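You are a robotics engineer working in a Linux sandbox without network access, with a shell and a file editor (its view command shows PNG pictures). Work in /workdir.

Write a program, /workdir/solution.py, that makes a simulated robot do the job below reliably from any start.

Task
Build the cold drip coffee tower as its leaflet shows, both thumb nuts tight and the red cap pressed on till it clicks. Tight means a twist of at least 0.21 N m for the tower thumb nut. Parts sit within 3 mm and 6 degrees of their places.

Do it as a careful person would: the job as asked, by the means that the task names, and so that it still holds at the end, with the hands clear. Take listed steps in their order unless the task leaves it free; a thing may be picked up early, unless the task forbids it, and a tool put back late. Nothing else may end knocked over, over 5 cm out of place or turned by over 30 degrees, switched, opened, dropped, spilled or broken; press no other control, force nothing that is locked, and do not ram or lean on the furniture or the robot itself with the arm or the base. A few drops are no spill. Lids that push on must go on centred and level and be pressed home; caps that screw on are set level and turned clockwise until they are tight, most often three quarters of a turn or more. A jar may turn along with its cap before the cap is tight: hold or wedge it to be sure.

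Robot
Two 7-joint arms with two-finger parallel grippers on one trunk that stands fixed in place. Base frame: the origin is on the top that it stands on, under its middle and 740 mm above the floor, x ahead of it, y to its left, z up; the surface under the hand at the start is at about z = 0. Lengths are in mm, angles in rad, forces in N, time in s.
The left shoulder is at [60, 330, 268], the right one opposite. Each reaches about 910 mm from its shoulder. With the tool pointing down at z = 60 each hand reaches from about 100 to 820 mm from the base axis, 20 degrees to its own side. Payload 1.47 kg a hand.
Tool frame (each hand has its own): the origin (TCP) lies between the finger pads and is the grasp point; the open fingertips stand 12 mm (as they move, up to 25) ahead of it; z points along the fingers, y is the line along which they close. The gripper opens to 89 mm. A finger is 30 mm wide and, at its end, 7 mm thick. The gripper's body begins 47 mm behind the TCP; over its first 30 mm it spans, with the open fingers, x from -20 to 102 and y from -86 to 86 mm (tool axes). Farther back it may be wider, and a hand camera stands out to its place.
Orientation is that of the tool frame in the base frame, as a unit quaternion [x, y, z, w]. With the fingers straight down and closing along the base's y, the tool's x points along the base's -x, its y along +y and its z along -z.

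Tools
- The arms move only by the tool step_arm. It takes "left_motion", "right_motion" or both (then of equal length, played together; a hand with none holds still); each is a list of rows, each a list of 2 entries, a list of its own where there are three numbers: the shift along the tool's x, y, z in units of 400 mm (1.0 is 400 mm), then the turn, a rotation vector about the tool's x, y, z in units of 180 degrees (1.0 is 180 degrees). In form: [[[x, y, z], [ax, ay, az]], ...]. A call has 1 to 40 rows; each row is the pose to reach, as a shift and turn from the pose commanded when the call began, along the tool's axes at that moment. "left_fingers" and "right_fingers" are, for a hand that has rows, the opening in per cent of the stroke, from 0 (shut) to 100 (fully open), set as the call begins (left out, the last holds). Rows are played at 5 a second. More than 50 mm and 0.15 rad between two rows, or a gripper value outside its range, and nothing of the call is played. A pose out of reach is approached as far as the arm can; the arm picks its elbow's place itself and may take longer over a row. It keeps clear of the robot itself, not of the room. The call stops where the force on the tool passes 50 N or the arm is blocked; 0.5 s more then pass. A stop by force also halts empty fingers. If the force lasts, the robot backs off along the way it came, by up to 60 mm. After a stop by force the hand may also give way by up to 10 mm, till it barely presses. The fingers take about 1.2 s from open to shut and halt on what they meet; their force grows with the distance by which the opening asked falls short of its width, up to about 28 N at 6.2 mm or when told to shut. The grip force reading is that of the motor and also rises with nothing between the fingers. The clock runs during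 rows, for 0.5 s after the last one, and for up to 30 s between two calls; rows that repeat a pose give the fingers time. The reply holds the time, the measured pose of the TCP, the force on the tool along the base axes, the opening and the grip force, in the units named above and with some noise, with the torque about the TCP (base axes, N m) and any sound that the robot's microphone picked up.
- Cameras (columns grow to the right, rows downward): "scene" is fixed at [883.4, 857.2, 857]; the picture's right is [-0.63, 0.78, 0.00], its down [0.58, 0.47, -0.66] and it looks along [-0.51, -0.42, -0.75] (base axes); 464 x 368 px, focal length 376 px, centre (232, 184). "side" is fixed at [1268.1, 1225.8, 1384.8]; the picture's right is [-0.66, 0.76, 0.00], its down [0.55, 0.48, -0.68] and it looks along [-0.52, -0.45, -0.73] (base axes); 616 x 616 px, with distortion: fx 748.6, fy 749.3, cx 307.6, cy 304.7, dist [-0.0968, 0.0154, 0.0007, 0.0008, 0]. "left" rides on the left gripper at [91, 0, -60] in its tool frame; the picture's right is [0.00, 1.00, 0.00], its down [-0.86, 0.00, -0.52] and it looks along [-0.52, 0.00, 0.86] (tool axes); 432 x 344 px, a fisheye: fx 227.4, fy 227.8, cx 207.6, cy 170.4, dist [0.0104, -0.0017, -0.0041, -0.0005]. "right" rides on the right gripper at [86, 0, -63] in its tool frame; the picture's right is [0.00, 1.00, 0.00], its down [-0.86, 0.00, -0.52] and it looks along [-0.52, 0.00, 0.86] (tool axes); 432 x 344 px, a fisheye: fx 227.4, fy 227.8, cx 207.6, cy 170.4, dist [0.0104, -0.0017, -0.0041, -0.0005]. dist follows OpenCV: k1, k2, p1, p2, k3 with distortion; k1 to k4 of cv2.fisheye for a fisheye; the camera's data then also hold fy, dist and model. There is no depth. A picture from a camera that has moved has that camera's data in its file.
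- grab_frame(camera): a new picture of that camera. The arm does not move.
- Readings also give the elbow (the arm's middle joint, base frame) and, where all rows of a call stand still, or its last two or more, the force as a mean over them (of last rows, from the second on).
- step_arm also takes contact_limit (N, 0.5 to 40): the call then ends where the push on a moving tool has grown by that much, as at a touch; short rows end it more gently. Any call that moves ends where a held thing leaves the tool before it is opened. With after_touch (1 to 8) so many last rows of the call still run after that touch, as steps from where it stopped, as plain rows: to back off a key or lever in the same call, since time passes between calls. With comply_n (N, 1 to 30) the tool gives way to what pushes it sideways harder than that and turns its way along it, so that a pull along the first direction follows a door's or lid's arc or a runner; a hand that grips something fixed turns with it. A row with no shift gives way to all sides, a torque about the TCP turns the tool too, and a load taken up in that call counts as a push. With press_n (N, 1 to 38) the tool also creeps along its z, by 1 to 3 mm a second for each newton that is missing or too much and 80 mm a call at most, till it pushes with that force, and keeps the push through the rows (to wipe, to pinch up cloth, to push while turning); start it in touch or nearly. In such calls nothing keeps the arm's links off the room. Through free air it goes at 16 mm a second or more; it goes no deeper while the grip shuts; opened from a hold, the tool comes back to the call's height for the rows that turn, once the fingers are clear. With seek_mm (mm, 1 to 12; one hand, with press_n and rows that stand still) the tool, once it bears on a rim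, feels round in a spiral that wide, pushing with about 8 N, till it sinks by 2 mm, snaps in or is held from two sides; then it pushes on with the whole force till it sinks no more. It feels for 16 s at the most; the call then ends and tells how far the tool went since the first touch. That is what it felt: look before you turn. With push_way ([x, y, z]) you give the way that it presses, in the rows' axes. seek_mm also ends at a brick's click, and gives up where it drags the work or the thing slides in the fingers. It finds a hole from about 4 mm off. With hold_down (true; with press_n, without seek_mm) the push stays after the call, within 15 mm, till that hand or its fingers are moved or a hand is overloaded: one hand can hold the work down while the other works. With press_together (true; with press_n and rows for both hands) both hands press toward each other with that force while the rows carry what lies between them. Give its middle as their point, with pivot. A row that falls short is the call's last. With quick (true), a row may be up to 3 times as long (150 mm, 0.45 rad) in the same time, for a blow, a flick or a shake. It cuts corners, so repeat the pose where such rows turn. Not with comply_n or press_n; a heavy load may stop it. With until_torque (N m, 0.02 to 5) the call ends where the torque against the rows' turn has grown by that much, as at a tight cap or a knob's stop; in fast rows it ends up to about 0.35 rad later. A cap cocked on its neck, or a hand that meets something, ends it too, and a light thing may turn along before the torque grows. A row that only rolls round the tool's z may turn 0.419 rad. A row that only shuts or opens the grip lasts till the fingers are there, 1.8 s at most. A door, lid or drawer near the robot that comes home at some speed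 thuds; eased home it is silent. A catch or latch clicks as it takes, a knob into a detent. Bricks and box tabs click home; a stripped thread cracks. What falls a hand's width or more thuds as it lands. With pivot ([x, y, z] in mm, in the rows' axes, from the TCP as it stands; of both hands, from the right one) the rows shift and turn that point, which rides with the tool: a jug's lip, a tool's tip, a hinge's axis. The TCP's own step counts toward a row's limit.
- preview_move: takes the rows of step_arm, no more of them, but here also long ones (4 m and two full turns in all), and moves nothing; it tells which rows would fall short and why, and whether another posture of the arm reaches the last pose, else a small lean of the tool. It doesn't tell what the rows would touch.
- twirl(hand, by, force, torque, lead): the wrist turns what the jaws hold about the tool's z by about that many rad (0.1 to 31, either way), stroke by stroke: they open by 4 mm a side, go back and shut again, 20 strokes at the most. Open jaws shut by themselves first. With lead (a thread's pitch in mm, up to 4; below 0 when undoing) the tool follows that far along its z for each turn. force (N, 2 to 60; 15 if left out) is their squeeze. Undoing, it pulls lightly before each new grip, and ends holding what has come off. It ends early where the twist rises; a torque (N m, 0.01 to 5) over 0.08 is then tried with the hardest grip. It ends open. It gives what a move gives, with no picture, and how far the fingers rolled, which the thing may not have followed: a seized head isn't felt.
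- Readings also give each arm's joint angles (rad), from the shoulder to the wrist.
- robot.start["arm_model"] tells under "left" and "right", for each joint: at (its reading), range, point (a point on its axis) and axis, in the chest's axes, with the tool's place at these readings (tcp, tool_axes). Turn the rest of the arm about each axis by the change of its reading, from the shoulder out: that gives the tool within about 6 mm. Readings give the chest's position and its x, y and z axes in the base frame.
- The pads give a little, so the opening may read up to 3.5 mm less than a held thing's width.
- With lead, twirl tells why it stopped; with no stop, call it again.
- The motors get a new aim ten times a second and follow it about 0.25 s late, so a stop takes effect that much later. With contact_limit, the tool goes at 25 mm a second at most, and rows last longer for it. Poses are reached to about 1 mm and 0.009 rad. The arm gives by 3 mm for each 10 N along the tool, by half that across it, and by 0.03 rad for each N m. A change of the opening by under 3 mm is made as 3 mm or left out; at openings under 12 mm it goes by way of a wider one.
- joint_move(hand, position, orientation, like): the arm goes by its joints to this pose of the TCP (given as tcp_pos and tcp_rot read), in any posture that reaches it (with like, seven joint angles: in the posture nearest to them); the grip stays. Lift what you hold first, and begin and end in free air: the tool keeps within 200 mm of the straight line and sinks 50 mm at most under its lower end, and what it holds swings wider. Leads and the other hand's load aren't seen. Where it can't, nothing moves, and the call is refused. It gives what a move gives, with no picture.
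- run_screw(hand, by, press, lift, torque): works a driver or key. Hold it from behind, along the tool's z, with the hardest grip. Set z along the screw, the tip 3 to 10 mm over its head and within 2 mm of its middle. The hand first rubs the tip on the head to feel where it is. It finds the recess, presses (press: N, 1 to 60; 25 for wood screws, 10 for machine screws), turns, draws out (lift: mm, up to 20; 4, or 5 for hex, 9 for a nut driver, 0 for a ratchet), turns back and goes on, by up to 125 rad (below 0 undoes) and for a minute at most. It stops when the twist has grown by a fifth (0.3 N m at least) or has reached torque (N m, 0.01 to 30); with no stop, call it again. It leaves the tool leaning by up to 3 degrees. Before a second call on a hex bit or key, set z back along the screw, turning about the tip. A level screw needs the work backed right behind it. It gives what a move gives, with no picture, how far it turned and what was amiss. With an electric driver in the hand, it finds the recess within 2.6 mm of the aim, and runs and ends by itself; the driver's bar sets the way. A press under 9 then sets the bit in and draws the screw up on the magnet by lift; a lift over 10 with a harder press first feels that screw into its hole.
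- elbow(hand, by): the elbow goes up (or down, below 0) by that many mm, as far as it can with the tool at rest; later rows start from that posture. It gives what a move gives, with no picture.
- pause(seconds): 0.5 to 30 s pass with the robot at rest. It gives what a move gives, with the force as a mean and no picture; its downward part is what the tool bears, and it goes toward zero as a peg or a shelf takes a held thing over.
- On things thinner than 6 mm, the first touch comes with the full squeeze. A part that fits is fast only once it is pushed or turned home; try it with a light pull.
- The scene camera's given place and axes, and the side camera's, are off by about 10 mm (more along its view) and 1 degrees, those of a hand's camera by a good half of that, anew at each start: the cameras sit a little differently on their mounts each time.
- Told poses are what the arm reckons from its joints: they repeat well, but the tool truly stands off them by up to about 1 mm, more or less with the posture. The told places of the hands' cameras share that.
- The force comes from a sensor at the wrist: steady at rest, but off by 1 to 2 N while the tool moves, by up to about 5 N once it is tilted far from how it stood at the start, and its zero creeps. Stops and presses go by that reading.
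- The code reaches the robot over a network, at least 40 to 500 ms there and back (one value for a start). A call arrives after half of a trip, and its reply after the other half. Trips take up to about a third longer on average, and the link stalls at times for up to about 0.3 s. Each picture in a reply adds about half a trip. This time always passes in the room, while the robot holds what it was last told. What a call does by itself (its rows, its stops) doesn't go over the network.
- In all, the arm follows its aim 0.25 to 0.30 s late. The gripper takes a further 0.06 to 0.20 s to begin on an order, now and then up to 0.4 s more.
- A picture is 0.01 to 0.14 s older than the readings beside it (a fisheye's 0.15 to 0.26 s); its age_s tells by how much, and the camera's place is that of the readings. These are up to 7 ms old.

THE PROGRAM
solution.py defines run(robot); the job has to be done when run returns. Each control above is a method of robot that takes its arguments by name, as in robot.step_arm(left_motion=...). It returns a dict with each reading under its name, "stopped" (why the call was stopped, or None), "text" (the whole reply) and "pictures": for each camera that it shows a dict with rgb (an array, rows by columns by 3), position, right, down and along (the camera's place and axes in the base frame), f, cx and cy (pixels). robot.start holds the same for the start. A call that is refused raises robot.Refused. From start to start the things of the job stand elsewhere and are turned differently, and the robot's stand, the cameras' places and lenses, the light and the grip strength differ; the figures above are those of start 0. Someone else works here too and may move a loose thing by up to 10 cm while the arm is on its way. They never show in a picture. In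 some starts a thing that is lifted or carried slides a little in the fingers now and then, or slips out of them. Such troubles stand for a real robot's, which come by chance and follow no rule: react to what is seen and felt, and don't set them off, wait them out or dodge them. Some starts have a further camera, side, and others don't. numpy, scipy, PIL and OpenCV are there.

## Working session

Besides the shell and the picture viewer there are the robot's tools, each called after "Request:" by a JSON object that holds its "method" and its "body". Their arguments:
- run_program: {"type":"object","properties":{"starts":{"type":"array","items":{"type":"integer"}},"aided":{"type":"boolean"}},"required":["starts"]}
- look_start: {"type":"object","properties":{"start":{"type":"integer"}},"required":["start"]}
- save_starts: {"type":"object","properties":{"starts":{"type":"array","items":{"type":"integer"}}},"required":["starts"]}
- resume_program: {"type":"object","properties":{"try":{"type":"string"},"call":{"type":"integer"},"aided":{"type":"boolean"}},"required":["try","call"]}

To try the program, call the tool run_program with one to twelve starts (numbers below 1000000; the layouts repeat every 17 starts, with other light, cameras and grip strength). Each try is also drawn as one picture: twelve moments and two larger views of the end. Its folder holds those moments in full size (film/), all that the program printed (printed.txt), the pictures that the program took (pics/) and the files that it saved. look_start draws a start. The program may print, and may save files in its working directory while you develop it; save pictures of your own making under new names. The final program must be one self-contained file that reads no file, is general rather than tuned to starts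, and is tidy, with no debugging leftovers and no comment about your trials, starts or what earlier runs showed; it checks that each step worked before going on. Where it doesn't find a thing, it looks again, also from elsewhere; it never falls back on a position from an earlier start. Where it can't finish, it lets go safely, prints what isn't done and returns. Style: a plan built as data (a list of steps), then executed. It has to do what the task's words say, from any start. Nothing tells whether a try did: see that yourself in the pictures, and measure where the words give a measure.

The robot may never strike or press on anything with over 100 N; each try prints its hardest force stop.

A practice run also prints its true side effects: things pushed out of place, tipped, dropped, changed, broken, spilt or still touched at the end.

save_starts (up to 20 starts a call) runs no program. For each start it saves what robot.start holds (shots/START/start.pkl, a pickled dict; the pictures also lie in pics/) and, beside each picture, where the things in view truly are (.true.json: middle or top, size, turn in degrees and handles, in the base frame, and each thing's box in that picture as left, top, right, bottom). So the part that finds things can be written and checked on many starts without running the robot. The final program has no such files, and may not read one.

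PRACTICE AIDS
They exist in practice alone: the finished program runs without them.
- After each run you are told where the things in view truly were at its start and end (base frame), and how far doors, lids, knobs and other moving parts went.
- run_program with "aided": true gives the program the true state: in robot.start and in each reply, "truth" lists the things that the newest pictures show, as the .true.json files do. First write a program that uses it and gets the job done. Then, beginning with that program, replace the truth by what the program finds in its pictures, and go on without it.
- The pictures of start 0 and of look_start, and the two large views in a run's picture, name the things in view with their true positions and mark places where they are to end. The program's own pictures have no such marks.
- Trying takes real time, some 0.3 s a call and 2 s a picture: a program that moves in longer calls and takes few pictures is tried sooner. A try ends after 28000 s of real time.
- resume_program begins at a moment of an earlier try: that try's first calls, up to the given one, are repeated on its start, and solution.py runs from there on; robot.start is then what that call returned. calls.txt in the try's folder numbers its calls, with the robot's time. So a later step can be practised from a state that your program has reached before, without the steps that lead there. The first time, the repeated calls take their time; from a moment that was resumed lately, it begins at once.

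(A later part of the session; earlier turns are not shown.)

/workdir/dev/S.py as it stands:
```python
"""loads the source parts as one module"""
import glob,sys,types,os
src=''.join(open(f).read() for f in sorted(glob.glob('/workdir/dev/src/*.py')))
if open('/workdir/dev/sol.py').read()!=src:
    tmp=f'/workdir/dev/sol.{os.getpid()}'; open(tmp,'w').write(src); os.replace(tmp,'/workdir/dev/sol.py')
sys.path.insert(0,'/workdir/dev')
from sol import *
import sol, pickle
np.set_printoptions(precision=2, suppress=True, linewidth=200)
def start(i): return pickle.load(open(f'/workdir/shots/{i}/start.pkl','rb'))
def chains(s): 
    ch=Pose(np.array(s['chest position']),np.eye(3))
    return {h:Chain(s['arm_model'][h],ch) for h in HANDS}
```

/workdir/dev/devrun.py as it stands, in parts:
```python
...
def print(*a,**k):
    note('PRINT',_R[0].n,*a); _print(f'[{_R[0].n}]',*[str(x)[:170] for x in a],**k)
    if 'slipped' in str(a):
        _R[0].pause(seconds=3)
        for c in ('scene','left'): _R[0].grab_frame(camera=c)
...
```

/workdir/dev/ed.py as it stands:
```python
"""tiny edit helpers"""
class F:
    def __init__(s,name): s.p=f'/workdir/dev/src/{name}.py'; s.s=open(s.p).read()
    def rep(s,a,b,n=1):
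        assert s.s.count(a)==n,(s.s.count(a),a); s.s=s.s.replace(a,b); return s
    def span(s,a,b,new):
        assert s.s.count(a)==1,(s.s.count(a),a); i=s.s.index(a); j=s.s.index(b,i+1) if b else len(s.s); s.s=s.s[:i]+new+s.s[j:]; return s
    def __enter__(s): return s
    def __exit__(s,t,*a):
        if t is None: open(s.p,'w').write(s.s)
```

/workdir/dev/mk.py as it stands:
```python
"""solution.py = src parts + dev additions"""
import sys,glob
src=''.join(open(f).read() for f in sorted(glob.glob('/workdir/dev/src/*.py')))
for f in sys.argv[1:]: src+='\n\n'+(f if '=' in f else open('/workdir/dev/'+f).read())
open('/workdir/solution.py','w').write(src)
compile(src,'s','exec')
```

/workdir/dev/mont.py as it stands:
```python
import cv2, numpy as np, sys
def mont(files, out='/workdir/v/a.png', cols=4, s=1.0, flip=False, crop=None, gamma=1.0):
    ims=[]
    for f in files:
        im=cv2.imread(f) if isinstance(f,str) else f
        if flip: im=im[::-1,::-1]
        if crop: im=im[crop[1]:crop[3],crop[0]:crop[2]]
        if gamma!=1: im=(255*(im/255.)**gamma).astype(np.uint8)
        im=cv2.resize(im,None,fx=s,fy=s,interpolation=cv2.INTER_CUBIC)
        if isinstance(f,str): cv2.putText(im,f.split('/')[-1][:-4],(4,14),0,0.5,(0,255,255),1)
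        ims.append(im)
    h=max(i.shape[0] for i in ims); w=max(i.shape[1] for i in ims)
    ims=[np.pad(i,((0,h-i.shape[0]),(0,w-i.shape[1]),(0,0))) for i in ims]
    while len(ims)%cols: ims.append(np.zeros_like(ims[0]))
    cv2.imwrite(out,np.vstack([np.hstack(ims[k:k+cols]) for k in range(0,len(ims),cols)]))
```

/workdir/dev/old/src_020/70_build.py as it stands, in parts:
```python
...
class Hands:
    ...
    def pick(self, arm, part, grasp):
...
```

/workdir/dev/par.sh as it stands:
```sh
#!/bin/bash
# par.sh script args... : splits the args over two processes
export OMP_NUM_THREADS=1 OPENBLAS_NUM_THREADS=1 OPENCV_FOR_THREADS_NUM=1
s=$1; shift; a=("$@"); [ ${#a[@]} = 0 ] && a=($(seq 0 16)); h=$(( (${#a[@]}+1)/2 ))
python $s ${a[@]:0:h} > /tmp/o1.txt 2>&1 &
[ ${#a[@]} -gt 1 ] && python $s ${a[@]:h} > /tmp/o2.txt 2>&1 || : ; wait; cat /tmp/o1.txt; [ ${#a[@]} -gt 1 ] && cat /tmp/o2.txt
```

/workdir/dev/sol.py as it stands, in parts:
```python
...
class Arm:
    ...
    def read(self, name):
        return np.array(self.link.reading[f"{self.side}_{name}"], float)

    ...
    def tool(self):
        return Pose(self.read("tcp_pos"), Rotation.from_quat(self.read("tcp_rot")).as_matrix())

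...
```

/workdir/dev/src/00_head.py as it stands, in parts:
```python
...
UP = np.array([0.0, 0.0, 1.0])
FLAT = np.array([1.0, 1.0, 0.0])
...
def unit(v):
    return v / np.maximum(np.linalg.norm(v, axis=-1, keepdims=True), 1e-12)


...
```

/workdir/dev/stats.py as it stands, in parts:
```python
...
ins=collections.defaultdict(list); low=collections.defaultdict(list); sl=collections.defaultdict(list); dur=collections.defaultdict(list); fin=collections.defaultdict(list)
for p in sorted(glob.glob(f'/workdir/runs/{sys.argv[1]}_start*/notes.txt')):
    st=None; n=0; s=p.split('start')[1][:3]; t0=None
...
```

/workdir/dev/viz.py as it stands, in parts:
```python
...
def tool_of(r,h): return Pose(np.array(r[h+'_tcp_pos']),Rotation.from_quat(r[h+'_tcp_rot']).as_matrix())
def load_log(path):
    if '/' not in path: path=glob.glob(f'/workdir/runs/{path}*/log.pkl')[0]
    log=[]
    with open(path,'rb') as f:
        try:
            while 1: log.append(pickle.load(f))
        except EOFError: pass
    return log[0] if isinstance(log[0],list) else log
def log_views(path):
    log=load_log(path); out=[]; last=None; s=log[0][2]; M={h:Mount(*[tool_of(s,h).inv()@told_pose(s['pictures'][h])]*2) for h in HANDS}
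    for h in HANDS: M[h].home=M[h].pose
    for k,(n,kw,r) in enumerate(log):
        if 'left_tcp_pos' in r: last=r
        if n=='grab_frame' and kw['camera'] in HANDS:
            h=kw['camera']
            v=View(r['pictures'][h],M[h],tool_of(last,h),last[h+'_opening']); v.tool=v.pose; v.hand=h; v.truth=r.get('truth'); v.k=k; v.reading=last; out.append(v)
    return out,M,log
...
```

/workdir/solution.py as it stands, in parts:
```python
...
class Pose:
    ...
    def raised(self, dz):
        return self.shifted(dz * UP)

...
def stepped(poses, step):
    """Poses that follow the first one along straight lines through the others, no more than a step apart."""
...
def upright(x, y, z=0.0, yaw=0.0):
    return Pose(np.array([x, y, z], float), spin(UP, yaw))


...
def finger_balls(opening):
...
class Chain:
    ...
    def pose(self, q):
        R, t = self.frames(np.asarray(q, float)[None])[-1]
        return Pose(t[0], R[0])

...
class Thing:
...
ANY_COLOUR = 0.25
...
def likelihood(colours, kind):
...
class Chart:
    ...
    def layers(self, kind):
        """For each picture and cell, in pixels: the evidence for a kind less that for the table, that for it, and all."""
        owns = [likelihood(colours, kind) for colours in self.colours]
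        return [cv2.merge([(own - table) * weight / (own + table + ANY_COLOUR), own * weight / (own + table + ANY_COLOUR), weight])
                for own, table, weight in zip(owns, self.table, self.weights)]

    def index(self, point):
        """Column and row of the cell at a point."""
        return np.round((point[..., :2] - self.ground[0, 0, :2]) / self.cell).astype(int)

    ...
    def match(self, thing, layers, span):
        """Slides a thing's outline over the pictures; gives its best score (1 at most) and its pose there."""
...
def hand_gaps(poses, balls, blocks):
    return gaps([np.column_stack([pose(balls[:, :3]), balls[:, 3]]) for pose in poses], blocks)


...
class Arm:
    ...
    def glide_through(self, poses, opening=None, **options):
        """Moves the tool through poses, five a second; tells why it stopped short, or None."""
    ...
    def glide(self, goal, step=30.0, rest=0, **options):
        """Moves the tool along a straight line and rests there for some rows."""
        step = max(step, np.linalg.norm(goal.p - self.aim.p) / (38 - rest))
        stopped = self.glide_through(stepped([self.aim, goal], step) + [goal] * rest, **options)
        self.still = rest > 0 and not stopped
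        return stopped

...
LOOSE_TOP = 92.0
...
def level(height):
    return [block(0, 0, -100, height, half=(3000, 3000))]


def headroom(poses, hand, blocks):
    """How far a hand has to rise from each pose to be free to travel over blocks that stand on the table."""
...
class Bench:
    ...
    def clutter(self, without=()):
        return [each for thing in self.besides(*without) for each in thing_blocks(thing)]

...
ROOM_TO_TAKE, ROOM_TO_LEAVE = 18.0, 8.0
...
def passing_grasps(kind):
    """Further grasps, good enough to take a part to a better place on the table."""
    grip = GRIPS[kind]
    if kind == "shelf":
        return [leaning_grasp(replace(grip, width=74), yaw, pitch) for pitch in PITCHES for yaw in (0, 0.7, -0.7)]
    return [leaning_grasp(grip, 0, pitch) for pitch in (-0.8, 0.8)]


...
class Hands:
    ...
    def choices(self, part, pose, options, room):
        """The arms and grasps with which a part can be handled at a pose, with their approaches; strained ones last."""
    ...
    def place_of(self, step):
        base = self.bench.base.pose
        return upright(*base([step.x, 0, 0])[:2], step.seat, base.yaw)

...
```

```bash
cd /workdir/dev && python - <<'E'
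from ed import F
with F('35_find') as f:
    f.rep('''        found += [rings[:, k:k + 2].reshape(-1, 3) for k in range(12)] if kind == "shelf" and not x else [np.vstack(rings[1::2])]''',
'''        see_through = kind == "shelf" and not x
        found += [rings[:, k:k + 2].reshape(-1, 3) for k in range(12)] if see_through else [np.vstack(rings[1::2])]''')
    f.span('''        owns = [likelihood(colours, kind) for colours in self.colours]''','''    def index(self''',
'''        layers = []
        for colours, table, weight in zip(self.colours, self.table, self.weights):
            own = likelihood(colours, kind)
            share = weight / (own + table + ANY_COLOUR)
            layers.append(cv2.merge([(own - table) * share, own * share, weight]))
        return layers

''')
with F('40_space') as f:
    f.rep('''DICE.normal(size=7) * size for size in np.linspace(0.2, 1, 60)]''','''DICE.normal(size=7) * size
                   for size in np.linspace(0.2, 1, 60)]''')
with F('50_arm') as f:
    f.rep('''            return self.glide_through(stepped([self.aim] + [self.chain.pose(each) for each in np.linspace(self.q, q, 7)[1:]], 35))''',
'''            poses = [self.chain.pose(each) for each in np.linspace(self.q, q, 7)[1:]]
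            return self.glide_through(stepped([self.aim] + poses, 35))''')
with F('55_bench') as f:
    f.rep('''level(0))) if gap > 1 and len(''','''level(0)))
                   if gap > 1 and len(''')
    f.rep('''        for number, dz in zip(numbers, headroom([goals[k] for k in numbers], laden, self.clutter([arm.load]) + level(LOOSE_TOP))):''',
'''        rooms = headroom([goals[k] for k in numbers], laden, self.clutter([arm.load]) + level(LOOSE_TOP))
        for number, dz in zip(numbers, rooms):''')
with F('60_scout') as f:
    f.rep('''        return max((chart.match(Thing(kind, upright(*thing.pose.p[:2])), chart.layers(kind), 10)[0] for kind in rivals), default=0)''',
'''        place = upright(*thing.pose.p[:2])
        return max((chart.match(Thing(kind, place), chart.layers(kind), 10)[0] for kind in rivals), default=0)''')
with F('70_build') as f:
    f.rep('''for way in starts], [way.cost for way in ends])''','''for way in starts],
                             [way.cost for way in ends])''')
    f.rep('''            pickers = list(itertools.islice(self.choices(part, part.pose, options + passing_grasps(part.kind), ROOM_TO_TAKE), few))''',
'''            takers = self.choices(part, part.pose, options + passing_grasps(part.kind), ROOM_TO_TAKE)
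            pickers = list(itertools.islice(takers, few))''')
    f.rep('''        arm.glide(goal.raised(-min(hand_gaps([goal], finger_balls(arm.opening), level(0))[0] - 1, 5)), step=1.5, contact_limit=4)''',
'''        gap, = hand_gaps([goal], finger_balls(arm.opening), level(0))
        arm.glide(goal.raised(-min(gap - 1, 5)), step=1.5, contact_limit=4)''')
with F('80_plan') as f:
    f.rep('''        place = self.hands.place_of(step).p
        return min((part for part in self.bench.tower if part.kind == step.kind), key=lambda part: np.linalg.norm(part.pose.p - place))''',
'''        parts, place = [part for part in self.bench.tower if part.kind == step.kind], self.hands.place_of(step)
        return min(parts, key=lambda part: np.linalg.norm(part.pose.p - place.p))''')
    f.rep('''        for move in (self.empty_hands, self.hands.unload, *(functools.partial(self.bench.make_way, arm) for arm in self.bench.arms)):''',
'''        retreats = [functools.partial(self.bench.make_way, arm) for arm in self.bench.arms]
        for move in [self.empty_hands, self.hands.unload] + retreats:''')
E
python mk.py && python sv2.py | head -3 && timeout 500 ./par.sh fake3.py 7 1005 10 1011; cd .. && python dev/mk.py && md5sum solution.py && tail -18 solution.py
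```

```text
206 55mm 0.67/0.39
207 72mm 0.48/0.28 | 109mm 0.65/0.33 | 124mm 0.63/0.33 | 321mm 0.64/0.29
231 58mm 0.61/0.12 | 64mm 0.64/0.10 | 475mm -1.00/0.27 | 417mm -1.00/0.43
ok 7 [531. 228.] | 687s odd 0 cpu 57
ok 1005 [431. 528.] | 645s odd 0 cpu 37
ok 10 [194.   1.] | 698s odd 0 cpu 51
ok 1011 [295. 292.] | 701s odd 0 cpu 38
02277d0eb242a977b5297df34d1e0c2c  solution.py
        for move in [self.empty_hands, self.hands.unload] + retreats:
            try:
                move()
            except Trouble as trouble:
                print(f"While clearing the hands: {trouble}")


def run(robot):
    builder, left = Builder(robot), list(PLAN)
    try:
        builder.scout.survey()
        while left:
            builder.carry_out(left[0])
            left.pop(0)
    except Exception as trouble:
        print(f"Stopped: {trouble}.")
    builder.withdraw()
    print("Not done: " + "; ".join(map(str, left)) if left else "The tower is built.")
```

Request:
{"method": "run_program", "body": {"starts": [300,301,302,303,304,305,306,307,308,309,310,311]}}

```text
start 300: the program ran to its end; ended at 1093 s after 568 calls; force stops 0; side effects: none; picture: runs/034_start300/film.png
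truly, at the start (base frame, mm): drip tower base middle [281.0, 324.0, 106.0], turned -133.0 degrees; amber carafe middle [388.0, 48.0, 33.0], turned 10.0 degrees; tower shelf middle [140.0, 140.0, 6.0], turned -121.0 degrees; white filter cup middle [234.0, 45.0, 27.0], turned -166.0 degrees; stemmed sieve middle [319.0, -58.0, 32.0], turned -29.0 degrees; black drip spreader middle [170.0, -127.0, 8.0], turned 60.0 degrees; brass post sleeve middle [418.0, 221.0, 33.0], turned 47.0 degrees; brass post sleeve middle [598.0, 167.0, 33.0], turned -44.0 degrees; tower shelf middle [556.0, 310.0, 6.0], turned -131.0 degrees; clear water jar middle [693.0, 409.0, 34.0], turned 86.0 degrees; drip valve middle [717.0, 327.0, 44.0], turned -105.0 degrees; wooden jar lid middle [579.0, 490.0, 8.0], turned 107.0 degrees; tower thumb nut middle [402.0, 275.0, 8.0], turned -114.0 degrees; tower thumb nut middle [517.0, 69.0, 8.0], turned 77.0 degrees; red valve cap middle [686.0, 279.0, 8.0], turned -99.0 degrees; cold drip tower leaflet middle [449.0, 656.0, 133.0], turned 42.0 degrees
truly, at the end (base frame, mm): drip tower base middle [281.0, 324.0, 106.0], turned -133.0 degrees; amber carafe middle [282.0, 324.0, 53.0], turned 72.0 degrees; tower shelf middle [281.0, 324.0, 112.0], turned -133.0 degrees; white filter cup middle [282.0, 324.0, 119.0], turned -88.0 degrees; stemmed sieve middle [282.0, 324.0, 128.0], turned 63.0 degrees; black drip spreader middle [282.0, 324.0, 147.0], turned 152.0 degrees; brass post sleeve middle [234.0, 273.0, 151.0], turned 77.0 degrees; brass post sleeve middle [329.0, 376.0, 151.0], turned -13.0 degrees; tower shelf middle [281.0, 324.0, 190.0], turned -133.0 degrees; clear water jar middle [281.0, 325.0, 212.0], turned 103.0 degrees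; drip valve middle [282.0, 325.0, 226.0], turned -88.0 degrees; wooden jar lid middle [281.0, 324.0, 248.0], turned 109.0 degrees; tower thumb nut middle [233.0, 273.0, 203.0], turned -87.0 degrees; tower thumb nut middle [329.0, 376.0, 203.0], turned 117.0 degrees; red valve cap middle [282.0, 325.0, 270.0], turned -81.0 degrees; cold drip tower leaflet middle [449.0, 656.0, 133.0], turned 42.0 degrees
The tower is built.

start 301: the program ran to its end; ended at 1391 s after 732 calls; force stops 0; side effects: ct needle on the floor; picture: runs/034_start301/film.png
truly, at the start (base frame, mm): drip tower base middle [240.0, 285.0, 106.0], turned 84.0 degrees; amber carafe middle [230.0, -101.0, 33.0], turned 85.0 degrees; tower shelf middle [68.0, 153.0, 6.0], turned 88.0 degrees; white filter cup middle [172.0, -8.0, 27.0], turned -19.0 degrees; stemmed sieve middle [398.0, 4.0, 32.0], turned 164.0 degrees; black drip spreader middle [271.0, -187.0, 8.0], turned 96.0 degrees; brass post sleeve middle [214.0, 58.0, 33.0], turned 67.0 degrees; brass post sleeve middle [90.0, 462.0, 33.0], turned -138.0 degrees; tower shelf middle [181.0, 625.0, 6.0], turned -110.0 degrees; clear water jar middle [363.0, 282.0, 34.0], turned -82.0 degrees; drip valve middle [440.0, 389.0, 44.0], turned 152.0 degrees; wooden jar lid middle [215.0, 460.0, 8.0], turned -94.0 degrees; tower thumb nut middle [210.0, 118.0, 8.0], turned 165.0 degrees; tower thumb nut middle [397.0, 596.0, 8.0], turned 118.0 degrees; red valve cap middle [391.0, 454.0, 8.0], turned -97.0 degrees
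truly, at the end (base frame, mm): drip tower base middle [240.0, 285.0, 106.0], turned 85.0 degrees; amber carafe middle [240.0, 284.0, 53.0], turned 175.0 degrees; tower shelf middle [240.0, 285.0, 112.0], turned -96.0 degrees; white filter cup middle [240.0, 284.0, 119.0], turned -6.0 degrees; stemmed sieve middle [241.0, 284.0, 128.0], turned -157.0 degrees; black drip spreader middle [240.0, 285.0, 147.0], turned 144.0 degrees; brass post sleeve middle [233.0, 215.0, 151.0], turned 80.0 degrees; brass post sleeve middle [247.0, 354.0, 151.0], turned 158.0 degrees; tower shelf middle [240.0, 285.0, 190.0], turned -96.0 degrees; clear water jar middle [240.0, 284.0, 212.0], turned -87.0 degrees; drip valve middle [596.0, 451.0, -731.0], turned -43.0 degrees; wooden jar lid middle [215.0, 460.0, 8.0], turned -94.0 degrees; tower thumb nut middle [233.0, 215.0, 203.0], turned 139.0 degrees; tower thumb nut middle [246.0, 354.0, 203.0], turned 45.0 degrees; red valve cap middle [391.0, 454.0, 8.0], turned -97.0 degrees
set the carafe: the carafe has slid in the fingers
set the valve: the valve slipped out of the fingers
Stopped: the valve is nowhere to be seen.
Not done: set the valve; set the lid; set the cap; press the cap

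start 302: the program ran to its end; ended at 1180 s after 624 calls; force stops 0; side effects: none; picture: runs/034_start302/film.png
truly, at the start (base frame, mm): drip tower base middle [406.0, 297.0, 106.0], turned -90.0 degrees; amber carafe middle [394.0, -118.0, 33.0], turned 157.0 degrees; tower shelf middle [195.0, 49.0, 6.0], turned -116.0 degrees; white filter cup middle [476.0, 131.0, 27.0], turned 8.0 degrees; stemmed sieve middle [340.0, -36.0, 32.0], turned 46.0 degrees; black drip spreader middle [466.0, -5.0, 8.0], turned -61.0 degrees; brass post sleeve middle [288.0, 254.0, 33.0], turned 56.0 degrees; brass post sleeve middle [404.0, 558.0, 33.0], turned 24.0 degrees; tower shelf middle [285.0, 672.0, 6.0], turned -112.0 degrees; clear water jar middle [222.0, 339.0, 34.0], turned -114.0 degrees; drip valve middle [506.0, 464.0, 44.0], turned -89.0 degrees; wooden jar lid middle [289.0, 496.0, 8.0], turned -56.0 degrees; tower thumb nut middle [506.0, 283.0, 8.0], turned -123.0 degrees; tower thumb nut middle [466.0, 613.0, 8.0], turned 132.0 degrees; red valve cap middle [441.0, 691.0, 8.0], turned -74.0 degrees; cold drip tower leaflet middle [43.0, 659.0, 133.0], turned 91.0 degrees
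truly, at the end (base frame, mm): drip tower base middle [405.0, 297.0, 106.0], turned -91.0 degrees; amber carafe middle [406.0, 297.0, 53.0], turned -159.0 degrees; tower shelf middle [406.0, 298.0, 112.0], turned -91.0 degrees; white filter cup middle [406.0, 297.0, 119.0], turned 70.0 degrees; stemmed sieve middle [406.0, 296.0, 128.0], turned 121.0 degrees; black drip spreader middle [406.0, 297.0, 147.0], turned -48.0 degrees; brass post sleeve middle [405.0, 227.0, 151.0], turned 73.0 degrees; brass post sleeve middle [406.0, 367.0, 151.0], turned -8.0 degrees; tower shelf middle [405.0, 297.0, 190.0], turned -91.0 degrees; clear water jar middle [406.0, 297.0, 212.0], turned -115.0 degrees; drip valve middle [407.0, 297.0, 226.0], turned -135.0 degrees; wooden jar lid middle [406.0, 297.0, 248.0], turned -103.0 degrees; tower thumb nut middle [405.0, 227.0, 203.0], turned -75.0 degrees; tower thumb nut middle [406.0, 367.0, 203.0], turned 137.0 degrees; red valve cap middle [407.0, 297.0, 270.0], turned -122.0 degrees; cold drip tower leaflet middle [43.0, 659.0, 133.0], turned 91.0 degrees
set the sieve: the sieve is not where it was
set the spreader: the spreader slipped out of the fingers
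set the nut on the other post: the nut slipped out of the fingers
The tower is built.

start 303: the program ran to its end; ended at 1121 s after 565 calls; force stops 0; side effects: none; picture: runs/034_start303/film.png
truly, at the start (base frame, mm): drip tower base middle [286.0, 296.0, 106.0], turned 17.0 degrees; amber carafe middle [479.0, 339.0, 33.0], turned -106.0 degrees; tower shelf middle [257.0, 147.0, 6.0], turned -6.0 degrees; white filter cup middle [410.0, 98.0, 27.0], turned 175.0 degrees; stemmed sieve middle [321.0, -17.0, 32.0], turned -93.0 degrees; black drip spreader middle [350.0, -139.0, 8.0], turned 124.0 degrees; brass post sleeve middle [472.0, 595.0, 33.0], turned 78.0 degrees; brass post sleeve middle [358.0, 711.0, 33.0], turned -62.0 degrees; tower shelf middle [211.0, 601.0, 6.0], turned 88.0 degrees; clear water jar middle [514.0, 213.0, 34.0], turned -66.0 degrees; drip valve middle [281.0, 464.0, 44.0], turned 55.0 degrees; wooden jar lid middle [393.0, 631.0, 8.0], turned 138.0 degrees; tower thumb nut middle [205.0, 9.0, 8.0], turned 17.0 degrees; tower thumb nut middle [521.0, 518.0, 8.0], turned -125.0 degrees; red valve cap middle [440.0, 442.0, 8.0], turned -27.0 degrees; cold drip tower leaflet middle [31.0, 684.0, 133.0], turned 89.0 degrees
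truly, at the end (base frame, mm): drip tower base middle [286.0, 295.0, 106.0], turned 17.0 degrees; amber carafe middle [286.0, 295.0, 53.0], turned -104.0 degrees; tower shelf middle [286.0, 296.0, 112.0], turned 17.0 degrees; white filter cup middle [287.0, 295.0, 119.0], turned 178.0 degrees; stemmed sieve middle [286.0, 295.0, 128.0], turned -76.0 degrees; black drip spreader middle [286.0, 295.0, 147.0], turned 156.0 degrees; brass post sleeve middle [219.0, 275.0, 151.0], turned 138.0 degrees; brass post sleeve middle [353.0, 315.0, 151.0], turned -131.0 degrees; tower shelf middle [286.0, 296.0, 190.0], turned 17.0 degrees; clear water jar middle [287.0, 295.0, 212.0], turned -109.0 degrees; drip valve middle [288.0, 295.0, 226.0], turned -18.0 degrees; wooden jar lid middle [287.0, 295.0, 248.0], turned 35.0 degrees; tower thumb nut middle [219.0, 275.0, 203.0], turned 72.0 degrees; tower thumb nut middle [353.0, 316.0, 203.0], turned -158.0 degrees; red valve cap middle [287.0, 295.0, 270.0], turned -71.0 degrees; cold drip tower leaflet middle [31.0, 684.0, 133.0], turned 89.0 degrees
The tower is built.

start 304: the program ran to its end; ended at 1153 s after 676 calls; force stops 0; side effects: none; picture: runs/034_start304/film.png
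truly, at the start (base frame, mm): drip tower base middle [291.0, 283.0, 106.0], turned -12.0 degrees; amber carafe middle [539.0, 377.0, 33.0], turned 75.0 degrees; tower shelf middle [147.0, 19.0, 6.0], turned 96.0 degrees; white filter cup middle [493.0, 6.0, 27.0], turned 150.0 degrees; stemmed sieve middle [466.0, 292.0, 32.0], turned 15.0 degrees; black drip spreader middle [371.0, 147.0, 8.0], turned -18.0 degrees; brass post sleeve middle [366.0, 498.0, 33.0], turned -133.0 degrees; brass post sleeve middle [481.0, 456.0, 33.0], turned 109.0 degrees; tower shelf middle [227.0, 493.0, 6.0], turned -100.0 degrees; clear water jar middle [464.0, 522.0, 34.0], turned 172.0 degrees; drip valve middle [400.0, 708.0, 44.0], turned 127.0 degrees; wooden jar lid middle [493.0, 648.0, 8.0], turned 44.0 degrees; tower thumb nut middle [330.0, 53.0, 8.0], turned 23.0 degrees; tower thumb nut middle [334.0, 589.0, 8.0], turned 139.0 degrees; red valve cap middle [317.0, 393.0, 8.0], turned 115.0 degrees
truly, at the end (base frame, mm): drip tower base middle [291.0, 283.0, 106.0], turned -12.0 degrees; amber carafe middle [291.0, 281.0, 53.0], turned 33.0 degrees; tower shelf middle [291.0, 283.0, 190.0], turned -12.0 degrees; white filter cup middle [292.0, 281.0, 119.0], turned 153.0 degrees; stemmed sieve middle [292.0, 281.0, 128.0], turned -12.0 degrees; black drip spreader middle [292.0, 282.0, 147.0], turned -15.0 degrees; brass post sleeve middle [359.0, 268.0, 151.0], turned 176.0 degrees; brass post sleeve middle [222.0, 297.0, 151.0], turned -138.0 degrees; tower shelf middle [291.0, 282.0, 112.0], turned 168.0 degrees; clear water jar middle [290.0, 283.0, 212.0], turned 84.0 degrees; drip valve middle [291.0, 283.0, 226.0], turned 41.0 degrees; wooden jar lid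 middle [291.0, 283.0, 248.0], turned -28.0 degrees; tower thumb nut middle [360.0, 268.0, 203.0], turned 52.0 degrees; tower thumb nut middle [223.0, 298.0, 203.0], turned 19.0 degrees; red valve cap middle [291.0, 283.0, 270.0], turned 67.0 degrees
set the sleeve on one post: the sleeve slipped out of the fingers
The tower is built.

start 305: the program ran to its end; ended at 1159 s after 616 calls; force stops 0; side effects: none; picture: runs/034_start305/film.png
truly, at the start (base frame, mm): drip tower base middle [244.0, 301.0, 106.0], turned -80.0 degrees; amber carafe middle [494.0, 345.0, 33.0], turned -90.0 degrees; tower shelf middle [218.0, 19.0, 6.0], turned -110.0 degrees; white filter cup middle [426.0, 207.0, 27.0], turned 38.0 degrees; stemmed sieve middle [455.0, 100.0, 32.0], turned -122.0 degrees; black drip spreader middle [347.0, 99.0, 8.0], turned 26.0 degrees; brass post sleeve middle [540.0, 68.0, 33.0], turned 136.0 degrees; brass post sleeve middle [505.0, 545.0, 33.0], turned 56.0 degrees; tower shelf middle [346.0, 713.0, 6.0], turned 130.0 degrees; clear water jar middle [414.0, 545.0, 34.0], turned 94.0 degrees; drip valve middle [322.0, 515.0, 44.0], turned 117.0 degrees; wooden jar lid middle [415.0, 309.0, 8.0], turned -168.0 degrees; tower thumb nut middle [513.0, 265.0, 8.0], turned 77.0 degrees; tower thumb nut middle [387.0, 426.0, 8.0], turned -83.0 degrees; red valve cap middle [522.0, 432.0, 8.0], turned 19.0 degrees; cold drip tower leaflet middle [27.0, 636.0, 133.0], turned 88.0 degrees
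truly, at the end (base frame, mm): drip tower base middle [245.0, 302.0, 106.0], turned -80.0 degrees; amber carafe middle [243.0, 301.0, 53.0], turned -80.0 degrees; tower shelf middle [245.0, 302.0, 112.0], turned -81.0 degrees; white filter cup middle [244.0, 302.0, 119.0], turned 78.0 degrees; stemmed sieve middle [244.0, 302.0, 128.0], turned -137.0 degrees; black drip spreader middle [245.0, 302.0, 147.0], turned 42.0 degrees; brass post sleeve middle [233.0, 371.0, 151.0], turned 174.0 degrees; brass post sleeve middle [257.0, 233.0, 151.0], turned 126.0 degrees; tower shelf middle [245.0, 302.0, 190.0], turned 99.0 degrees; clear water jar middle [246.0, 302.0, 212.0], turned 43.0 degrees; drip valve middle [246.0, 301.0, 226.0], turned 81.0 degrees; wooden jar lid middle [246.0, 302.0, 248.0], turned -68.0 degrees; tower thumb nut middle [233.0, 371.0, 203.0], turned 109.0 degrees; tower thumb nut middle [256.0, 232.0, 203.0], turned -109.0 degrees; red valve cap middle [246.0, 301.0, 270.0], turned 104.0 degrees
The tower is built.

start 306: the program ran to its end; ended at 1043 s after 550 calls; force stops 0; side effects: none; picture: runs/034_start306/film.png
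truly, at the start (base frame, mm): drip tower base middle [332.0, 394.0, 106.0], turned 113.0 degrees; amber carafe middle [526.0, 121.0, 33.0], turned -77.0 degrees; tower shelf middle [122.0, 128.0, 6.0], turned -68.0 degrees; white filter cup middle [356.0, 179.0, 27.0], turned -52.0 degrees; stemmed sieve middle [410.0, 70.0, 32.0], turned 134.0 degrees; black drip spreader middle [474.0, -14.0, 8.0], turned 166.0 degrees; brass post sleeve middle [485.0, 339.0, 33.0], turned -158.0 degrees; brass post sleeve middle [469.0, 421.0, 33.0], turned 81.0 degrees; tower shelf middle [307.0, 728.0, 6.0], turned -123.0 degrees; clear water jar middle [475.0, 244.0, 34.0], turned 179.0 degrees; drip valve middle [487.0, 467.0, 44.0], turned 81.0 degrees; wooden jar lid middle [425.0, 577.0, 8.0], turned -65.0 degrees; tower thumb nut middle [207.0, 318.0, 8.0], turned 106.0 degrees; tower thumb nut middle [554.0, 407.0, 8.0], turned 29.0 degrees; red valve cap middle [453.0, 715.0, 8.0], turned 127.0 degrees
truly, at the end (base frame, mm): drip tower base middle [332.0, 394.0, 106.0], turned 113.0 degrees; amber carafe middle [333.0, 394.0, 53.0], turned -39.0 degrees; tower shelf middle [332.0, 394.0, 112.0], turned -67.0 degrees; white filter cup middle [331.0, 394.0, 119.0], turned -16.0 degrees; stemmed sieve middle [331.0, 394.0, 128.0], turned -148.0 degrees; black drip spreader middle [332.0, 394.0, 147.0], turned -142.0 degrees; brass post sleeve middle [305.0, 458.0, 151.0], turned -128.0 degrees; brass post sleeve middle [358.0, 329.0, 151.0], turned 75.0 degrees; tower shelf middle [331.0, 394.0, 190.0], turned -67.0 degrees; clear water jar middle [331.0, 394.0, 212.0], turned -143.0 degrees; drip valve middle [331.0, 394.0, 226.0], turned 118.0 degrees; wooden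 jar lid middle [331.0, 394.0, 248.0], turned -43.0 degrees; tower thumb nut middle [359.0, 329.0, 203.0], turned 93.0 degrees; tower thumb nut middle [305.0, 458.0, 203.0], turned 42.0 degrees; red valve cap middle [331.0, 394.0, 270.0], turned 105.0 degrees
set the shelf: the shelf is not where it was
The tower is built.

start 307: the program ran to its end; ended at 1022 s after 499 calls; force stops 0; side effects: none; picture: runs/034_start307/film.png
truly, at the start (base frame, mm): drip tower base middle [350.0, 310.0, 106.0], turned -87.0 degrees; amber carafe middle [235.0, 379.0, 33.0], turned 177.0 degrees; tower shelf middle [289.0, 96.0, 6.0], turned 78.0 degrees; white filter cup middle [464.0, -3.0, 27.0], turned -77.0 degrees; stemmed sieve middle [375.0, -57.0, 32.0], turned 177.0 degrees; black drip spreader middle [505.0, 241.0, 8.0], turned -123.0 degrees; brass post sleeve middle [492.0, 568.0, 33.0], turned 162.0 degrees; brass post sleeve middle [385.0, 84.0, 33.0], turned 103.0 degrees; tower shelf middle [240.0, 563.0, 6.0], turned -75.0 degrees; clear water jar middle [427.0, 491.0, 34.0], turned -112.0 degrees; drip valve middle [463.0, 405.0, 44.0], turned -148.0 degrees; wooden jar lid middle [425.0, 724.0, 8.0], turned -95.0 degrees; tower thumb nut middle [163.0, 276.0, 8.0], turned -110.0 degrees; tower thumb nut middle [530.0, 425.0, 8.0], turned -178.0 degrees; red valve cap middle [395.0, 624.0, 8.0], turned 122.0 degrees
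truly, at the end (base frame, mm): drip tower base middle [350.0, 310.0, 106.0], turned -88.0 degrees; amber carafe middle [350.0, 309.0, 53.0], turned 164.0 degrees; tower shelf middle [350.0, 310.0, 112.0], turned -88.0 degrees; white filter cup middle [351.0, 310.0, 119.0], turned -45.0 degrees; stemmed sieve middle [350.0, 309.0, 128.0], turned -136.0 degrees; black drip spreader middle [350.0, 310.0, 147.0], turned -91.0 degrees; brass post sleeve middle [347.0, 380.0, 151.0], turned 144.0 degrees; brass post sleeve middle [353.0, 240.0, 151.0], turned 121.0 degrees; tower shelf middle [350.0, 309.0, 190.0], turned -88.0 degrees; clear water jar middle [350.0, 310.0, 212.0], turned -140.0 degrees; drip valve middle [351.0, 310.0, 226.0], turned -161.0 degrees; wooden jar lid middle [350.0, 309.0, 248.0], turned -153.0 degrees; tower thumb nut middle [353.0, 240.0, 203.0], turned -98.0 degrees; tower thumb nut middle [347.0, 380.0, 203.0], turned 104.0 degrees; red valve cap middle [351.0, 310.0, 270.0], turned 50.0 degrees
The tower is built.

start 308: the program ran to its end; ended at 1347 s after 732 calls; force stops 0; side effects: none; picture: runs/034_start308/film.png
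truly, at the start (base frame, mm): drip tower base middle [301.0, 313.0, 106.0], turned 92.0 degrees; amber carafe middle [469.0, 355.0, 33.0], turned 87.0 degrees; tower shelf middle [509.0, 42.0, 6.0], turned 87.0 degrees; white filter cup middle [471.0, 233.0, 27.0], turned -121.0 degrees; stemmed sieve middle [169.0, 302.0, 32.0], turned 168.0 degrees; black drip spreader middle [386.0, -53.0, 8.0], turned -170.0 degrees; brass post sleeve middle [202.0, 219.0, 33.0], turned 166.0 degrees; brass post sleeve middle [206.0, 405.0, 33.0], turned -25.0 degrees; tower shelf middle [284.0, 567.0, 6.0], turned 175.0 degrees; clear water jar middle [435.0, 517.0, 34.0], turned 140.0 degrees; drip valve middle [536.0, 316.0, 44.0], turned 130.0 degrees; wooden jar lid middle [503.0, 779.0, 8.0], turned -63.0 degrees; tower thumb nut middle [413.0, 64.0, 8.0], turned -153.0 degrees; tower thumb nut middle [296.0, 706.0, 8.0], turned -56.0 degrees; red valve cap middle [373.0, 704.0, 8.0], turned -156.0 degrees; cold drip tower leaflet middle [36.0, 652.0, 133.0], turned 100.0 degrees
truly, at the end (base frame, mm): drip tower base middle [299.0, 315.0, 106.0], turned 90.0 degrees; amber carafe middle [300.0, 315.0, 53.0], turned 12.0 degrees; tower shelf middle [299.0, 316.0, 190.0], turned 90.0 degrees; white filter cup middle [300.0, 315.0, 119.0], turned -151.0 degrees; stemmed sieve middle [300.0, 315.0, 128.0], turned -148.0 degrees; black drip spreader middle [300.0, 315.0, 147.0], turned -109.0 degrees; brass post sleeve middle [299.0, 385.0, 151.0], turned -142.0 degrees; brass post sleeve middle [299.0, 246.0, 151.0], turned -52.0 degrees; tower shelf middle [299.0, 315.0, 112.0], turned 90.0 degrees; clear water jar middle [299.0, 315.0, 212.0], turned -159.0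 degrees; drip valve middle [299.0, 315.0, 226.0], turned 145.0 degrees; wooden jar lid middle [300.0, 315.0, 248.0], turned -44.0 degrees; tower thumb nut middle [300.0, 245.0, 203.0], turned -110.0 degrees; tower thumb nut middle [299.0, 385.0, 203.0], turned -141.0 degrees; red valve cap middle [299.0, 315.0, 270.0], turned -174.0 degrees; cold drip tower leaflet middle [36.0, 652.0, 133.0], turned 100.0 degrees
set the shelf: the shelf is not where it was
set the nut on one post: the nut slipped out of the fingers
set the nut on one post: the nut slipped out of the fingers
set the valve: there is no free path for the left arm
The tower is built.

start 309: the program ran to its end; ended at 1282 s after 618 calls; force stops 0; side effects: none; picture: runs/034_start309/film.png
truly, at the start (base frame, mm): drip tower base middle [273.0, 326.0, 106.0], turned -75.0 degrees; amber carafe middle [255.0, 32.0, 33.0], turned -116.0 degrees; tower shelf middle [128.0, 131.0, 6.0], turned -178.0 degrees; white filter cup middle [101.0, -48.0, 27.0], turned -142.0 degrees; stemmed sieve middle [190.0, -66.0, 32.0], turned -8.0 degrees; black drip spreader middle [407.0, -37.0, 8.0], turned 167.0 degrees; brass post sleeve middle [338.0, -109.0, 33.0], turned 160.0 degrees; brass post sleeve middle [403.0, 138.0, 33.0], turned 127.0 degrees; tower shelf middle [512.0, 213.0, 6.0], turned 60.0 degrees; clear water jar middle [705.0, 365.0, 34.0], turned -87.0 degrees; drip valve middle [771.0, 407.0, 44.0], turned 118.0 degrees; wooden jar lid middle [669.0, 574.0, 8.0], turned -128.0 degrees; tower thumb nut middle [432.0, 50.0, 8.0], turned -110.0 degrees; tower thumb nut middle [472.0, 424.0, 8.0], turned 31.0 degrees; red valve cap middle [583.0, 137.0, 8.0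], turned -73.0 degrees; cold drip tower leaflet middle [421.0, 658.0, 133.0], turned 44.0 degrees
truly, at the end (base frame, mm): drip tower base middle [275.0, 328.0, 106.0], turned -76.0 degrees; amber carafe middle [275.0, 328.0, 53.0], turned -57.0 degrees; tower shelf middle [276.0, 328.0, 112.0], turned -76.0 degrees; white filter cup middle [277.0, 329.0, 119.0], turned -39.0 degrees; stemmed sieve middle [278.0, 329.0, 128.0], turned 82.0 degrees; black drip spreader middle [277.0, 328.0, 147.0], turned -134.0 degrees; brass post sleeve middle [258.0, 395.0, 151.0], turned -112.0 degrees; brass post sleeve middle [292.0, 260.0, 151.0], turned 168.0 degrees; tower shelf middle [276.0, 328.0, 190.0], turned 104.0 degrees; clear water jar middle [276.0, 329.0, 212.0], turned -73.0 degrees; drip valve middle [276.0, 329.0, 226.0], turned -107.0 degrees; wooden jar lid middle [276.0, 329.0, 248.0], turned -129.0 degrees; tower thumb nut middle [258.0, 396.0, 203.0], turned -29.0 degrees; tower thumb nut middle [292.0, 260.0, 203.0], turned -5.0 degrees; red valve cap middle [276.0, 329.0, 270.0], turned -28.0 degrees; cold drip tower leaflet middle [421.0, 658.0, 133.0], turned 44.0 degrees
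The tower is built.

start 310: the program ran to its end; ended at 1359 s after 792 calls; force stops 0; side effects: none; picture: runs/034_start310/film.png
truly, at the start (base frame, mm): drip tower base middle [263.0, 292.0, 106.0], turned -156.0 degrees; amber carafe middle [213.0, 444.0, 33.0], turned -164.0 degrees; tower shelf middle [123.0, 122.0, 6.0], turned -173.0 degrees; white filter cup middle [284.0, 37.0, 27.0], turned -81.0 degrees; stemmed sieve middle [450.0, 364.0, 32.0], turned -34.0 degrees; black drip spreader middle [411.0, 60.0, 8.0], turned -88.0 degrees; brass post sleeve middle [494.0, 526.0, 33.0], turned 75.0 degrees; brass post sleeve middle [481.0, 634.0, 33.0], turned -55.0 degrees; tower shelf middle [328.0, 595.0, 6.0], turned -5.0 degrees; clear water jar middle [486.0, 211.0, 34.0], turned -164.0 degrees; drip valve middle [261.0, 714.0, 44.0], turned 40.0 degrees; wooden jar lid middle [521.0, 753.0, 8.0], turned -156.0 degrees; tower thumb nut middle [332.0, 152.0, 8.0], turned 179.0 degrees; tower thumb nut middle [517.0, 466.0, 8.0], turned 147.0 degrees; red valve cap middle [265.0, 520.0, 8.0], turned 141.0 degrees
truly, at the end (base frame, mm): drip tower base middle [262.0, 293.0, 106.0], turned -156.0 degrees; amber carafe middle [262.0, 294.0, 53.0], turned 146.0 degrees; tower shelf middle [263.0, 293.0, 112.0], turned -156.0 degrees; white filter cup middle [263.0, 293.0, 119.0], turned -72.0 degrees; stemmed sieve middle [263.0, 293.0, 128.0], turned -85.0 degrees; black drip spreader middle [263.0, 293.0, 147.0], turned -65.0 degrees; brass post sleeve middle [199.0, 264.0, 151.0], turned 1.0 degrees; brass post sleeve middle [326.0, 321.0, 151.0], turned -126.0 degrees; tower shelf middle [263.0, 293.0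, 190.0], turned -156.0 degrees; clear water jar middle [263.0, 294.0, 212.0], turned -170.0 degrees; drip valve middle [264.0, 293.0, 226.0], turned -41.0 degrees; wooden jar lid middle [263.0, 293.0, 248.0], turned 127.0 degrees; tower thumb nut middle [198.0, 265.0, 203.0], turned -178.0 degrees; tower thumb nut middle [326.0, 321.0, 203.0], turned -178.0 degrees; red valve cap middle [264.0, 293.0, 270.0], turned 64.0 degrees; cold drip tower leaflet middle [58.0, 730.0, 133.0], turned 95.0 degrees
set the carafe: the carafe is not where it was
tighten the nut on one post: there is no free path for the left arm
set the nut on the other post: the nut slipped out of the fingers
set the lid: the lid slipped out of the fingers
The tower is built.

start 311: the program ran to its end; ended at 1022 s after 558 calls; force stops 0; side effects: none; picture: runs/034_start311/film.png
truly, at the start (base frame, mm): drip tower base middle [313.0, 115.0, 106.0], turned -175.0 degrees; amber carafe middle [364.0, 0.0, 33.0], turned 177.0 degrees; tower shelf middle [217.0, -191.0, 6.0], turned -93.0 degrees; white filter cup middle [138.0, -46.0, 27.0], turned 96.0 degrees; stemmed sieve middle [330.0, -94.0, 32.0], turned 165.0 degrees; black drip spreader middle [333.0, -226.0, 8.0], turned 170.0 degrees; brass post sleeve middle [303.0, 316.0, 33.0], turned 77.0 degrees; brass post sleeve middle [304.0, -9.0, 33.0], turned 171.0 degrees; tower shelf middle [245.0, 461.0, 6.0], turned -103.0 degrees; clear water jar middle [147.0, 48.0, 34.0], turned 56.0 degrees; drip valve middle [190.0, 588.0, 44.0], turned -4.0 degrees; wooden jar lid middle [150.0, 234.0, 8.0], turned -110.0 degrees; tower thumb nut middle [312.0, -294.0, 8.0], turned -1.0 degrees; tower thumb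 nut middle [54.0, 181.0, 8.0], turned 123.0 degrees; red valve cap middle [375.0, 438.0, 8.0], turned 144.0 degrees
truly, at the end (base frame, mm): drip tower base middle [313.0, 116.0, 106.0], turned -175.0 degrees; amber carafe middle [314.0, 115.0, 53.0], turned 137.0 degrees; tower shelf middle [313.0, 115.0, 112.0], turned -176.0 degrees; white filter cup middle [314.0, 115.0, 119.0], turned 131.0 degrees; stemmed sieve middle [314.0, 115.0, 128.0], turned -175.0 degrees; black drip spreader middle [314.0, 115.0, 147.0], turned -140.0 degrees; brass post sleeve middle [382.0, 122.0, 151.0], turned 41.0 degrees; brass post sleeve middle [243.0, 110.0, 151.0], turned -169.0 degrees; tower shelf middle [313.0, 115.0, 190.0], turned -175.0 degrees; clear water jar middle [313.0, 115.0, 212.0], turned 92.0 degrees; drip valve middle [314.0, 115.0, 226.0], turned -104.0 degrees; wooden jar lid middle [313.0, 115.0, 248.0], turned 14.0 degrees; tower thumb nut middle [383.0, 121.0, 203.0], turned 24.0 degrees; tower thumb nut middle [243.0, 110.0, 203.0], turned 167.0 degrees; red valve cap middle [314.0, 115.0, 270.0], turned 86.0 degrees
The tower is built.
```

```bash
cd /workdir/dev && ls ../runs/034_start301 && grep -n -i "left the tool" ../runs/034_start301/calls.txt | head -3; wc -l ../runs/034_start301/calls.txt; sed -n 1,4p ../runs/034_start301/calls.txt | cut -c1-220; cat > offs.py <<'E'
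"""final offsets of the tower's parts from the base's axis, in the axes of the tool that set them"""
from viz import *
import collections
KEY={'carafe':'carafe','cup':'cup','sieve':'sieve','spreader':'spreader','jar':'water jar','valve':'drip valve','lid':'lid','cap':'cap'}
out=collections.defaultdict(list)
for pre in sys.argv[1:]:
  for path in sorted(glob.glob(f'/workdir/runs/{pre}*_start*/log.pkl')):
    log=load_log(path); notes=open(path.replace('log.pkl','notes.txt')).read().split('\n')
    if 'is built' not in '\n'.join(notes[-3:]): continue
    ins=[(int(l.split()[0]),l.split()[2]) for l in notes if ' inspect ' in l]
    row=[]
    for k,kind in ins:
        r=log[k][2]; T=r['truth']; h=log[k][1]['camera']; tool=tool_of([x for n,kw,x in log[:k] if 'left_tcp_pos' in x][-1],h)
        if kind not in KEY and kind!='shelf': continue
        base=[np.array(t['centre'],float) for t in T if t['name'].endswith('base')]
        if not base: continue
        base=base[0]; pick=lambda name:sorted([np.array(t['centre'],float) for t in T if t['name'].endswith(name) and np.linalg.norm((t['centre']-base)[:2])<8],key=lambda p:-p[2])
        P=pick(KEY.get(kind,'shelf'))
        if not P: continue
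        ax=unit(tool.R[:,0]*FLAT); d=(P[0]-base)*FLAT; out[kind].append((d@ax,d@np.cross(UP,ax),np.linalg.norm(d),np.degrees(np.arcsin(tool.R[2,0]))))
for k,v in out.items():
    v=np.array(v); print(k,len(v),'mean along/across',v[:,:2].mean(0),'sd',v[:,:2].std(0),'max',v[:,2].max().round(1),'n>2.5',(v[:,2]>2.5).sum(),'pitches',collections.Counter((np.round(v[:,3]/14)*14).astype(int).tolist()))
E
python offs.py 029 030 031
```

```text
calls.txt
film
film.png
pics
printed.txt
solution.py
732 ../runs/034_start301/calls.txt
1 2.6 s joint_move
2 5.2 s joint_move
3 7.7 s joint_move
4 8.9 s pause
carafe 26 mean along/across [0.45 0.26] sd [0.66 0.75] max 2.2 n>2.5 0 pitches Counter({0: 23, 28: 3})
shelf 52 mean along/across [ 0.02 -0.15] sd [0.42 0.45] max 1.4 n>2.5 0 pitches Counter({0: 52})
cup 26 mean along/across [0.88 0.02] sd [0.58 0.68] max 2.2 n>2.5 0 pitches Counter({0: 26})
sieve 26 mean along/across [ 0.92 -0.14] sd [0.71 0.64] max 2.2 n>2.5 0 pitches Counter({0: 26})
spreader 26 mean along/across [0.05 0.03] sd [0.94 0.61] max 2.2 n>2.5 0 pitches Counter({0: 25, 14: 1})
jar 26 mean along/across [0.69 0.14] sd [0.5  0.54] max 1.4 n>2.5 0 pitches Counter({0: 26})
valve 26 mean along/across [ 0.96 -0.14] sd [0.78 0.58] max 2.2 n>2.5 0 pitches Counter({0: 23, 14: 2, -14: 1})
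lid 26 mean along/across [-0.32 -0.11] sd [0.65 0.76] max 2.2 n>2.5 0 pitches Counter({0: 23, 14: 2, -14: 1})
cap 52 mean along/across [0.31 0.08] sd [0.77 0.62] max 2.2 n>2.5 0 pitches Counter({0: 51, 14: 1})
```

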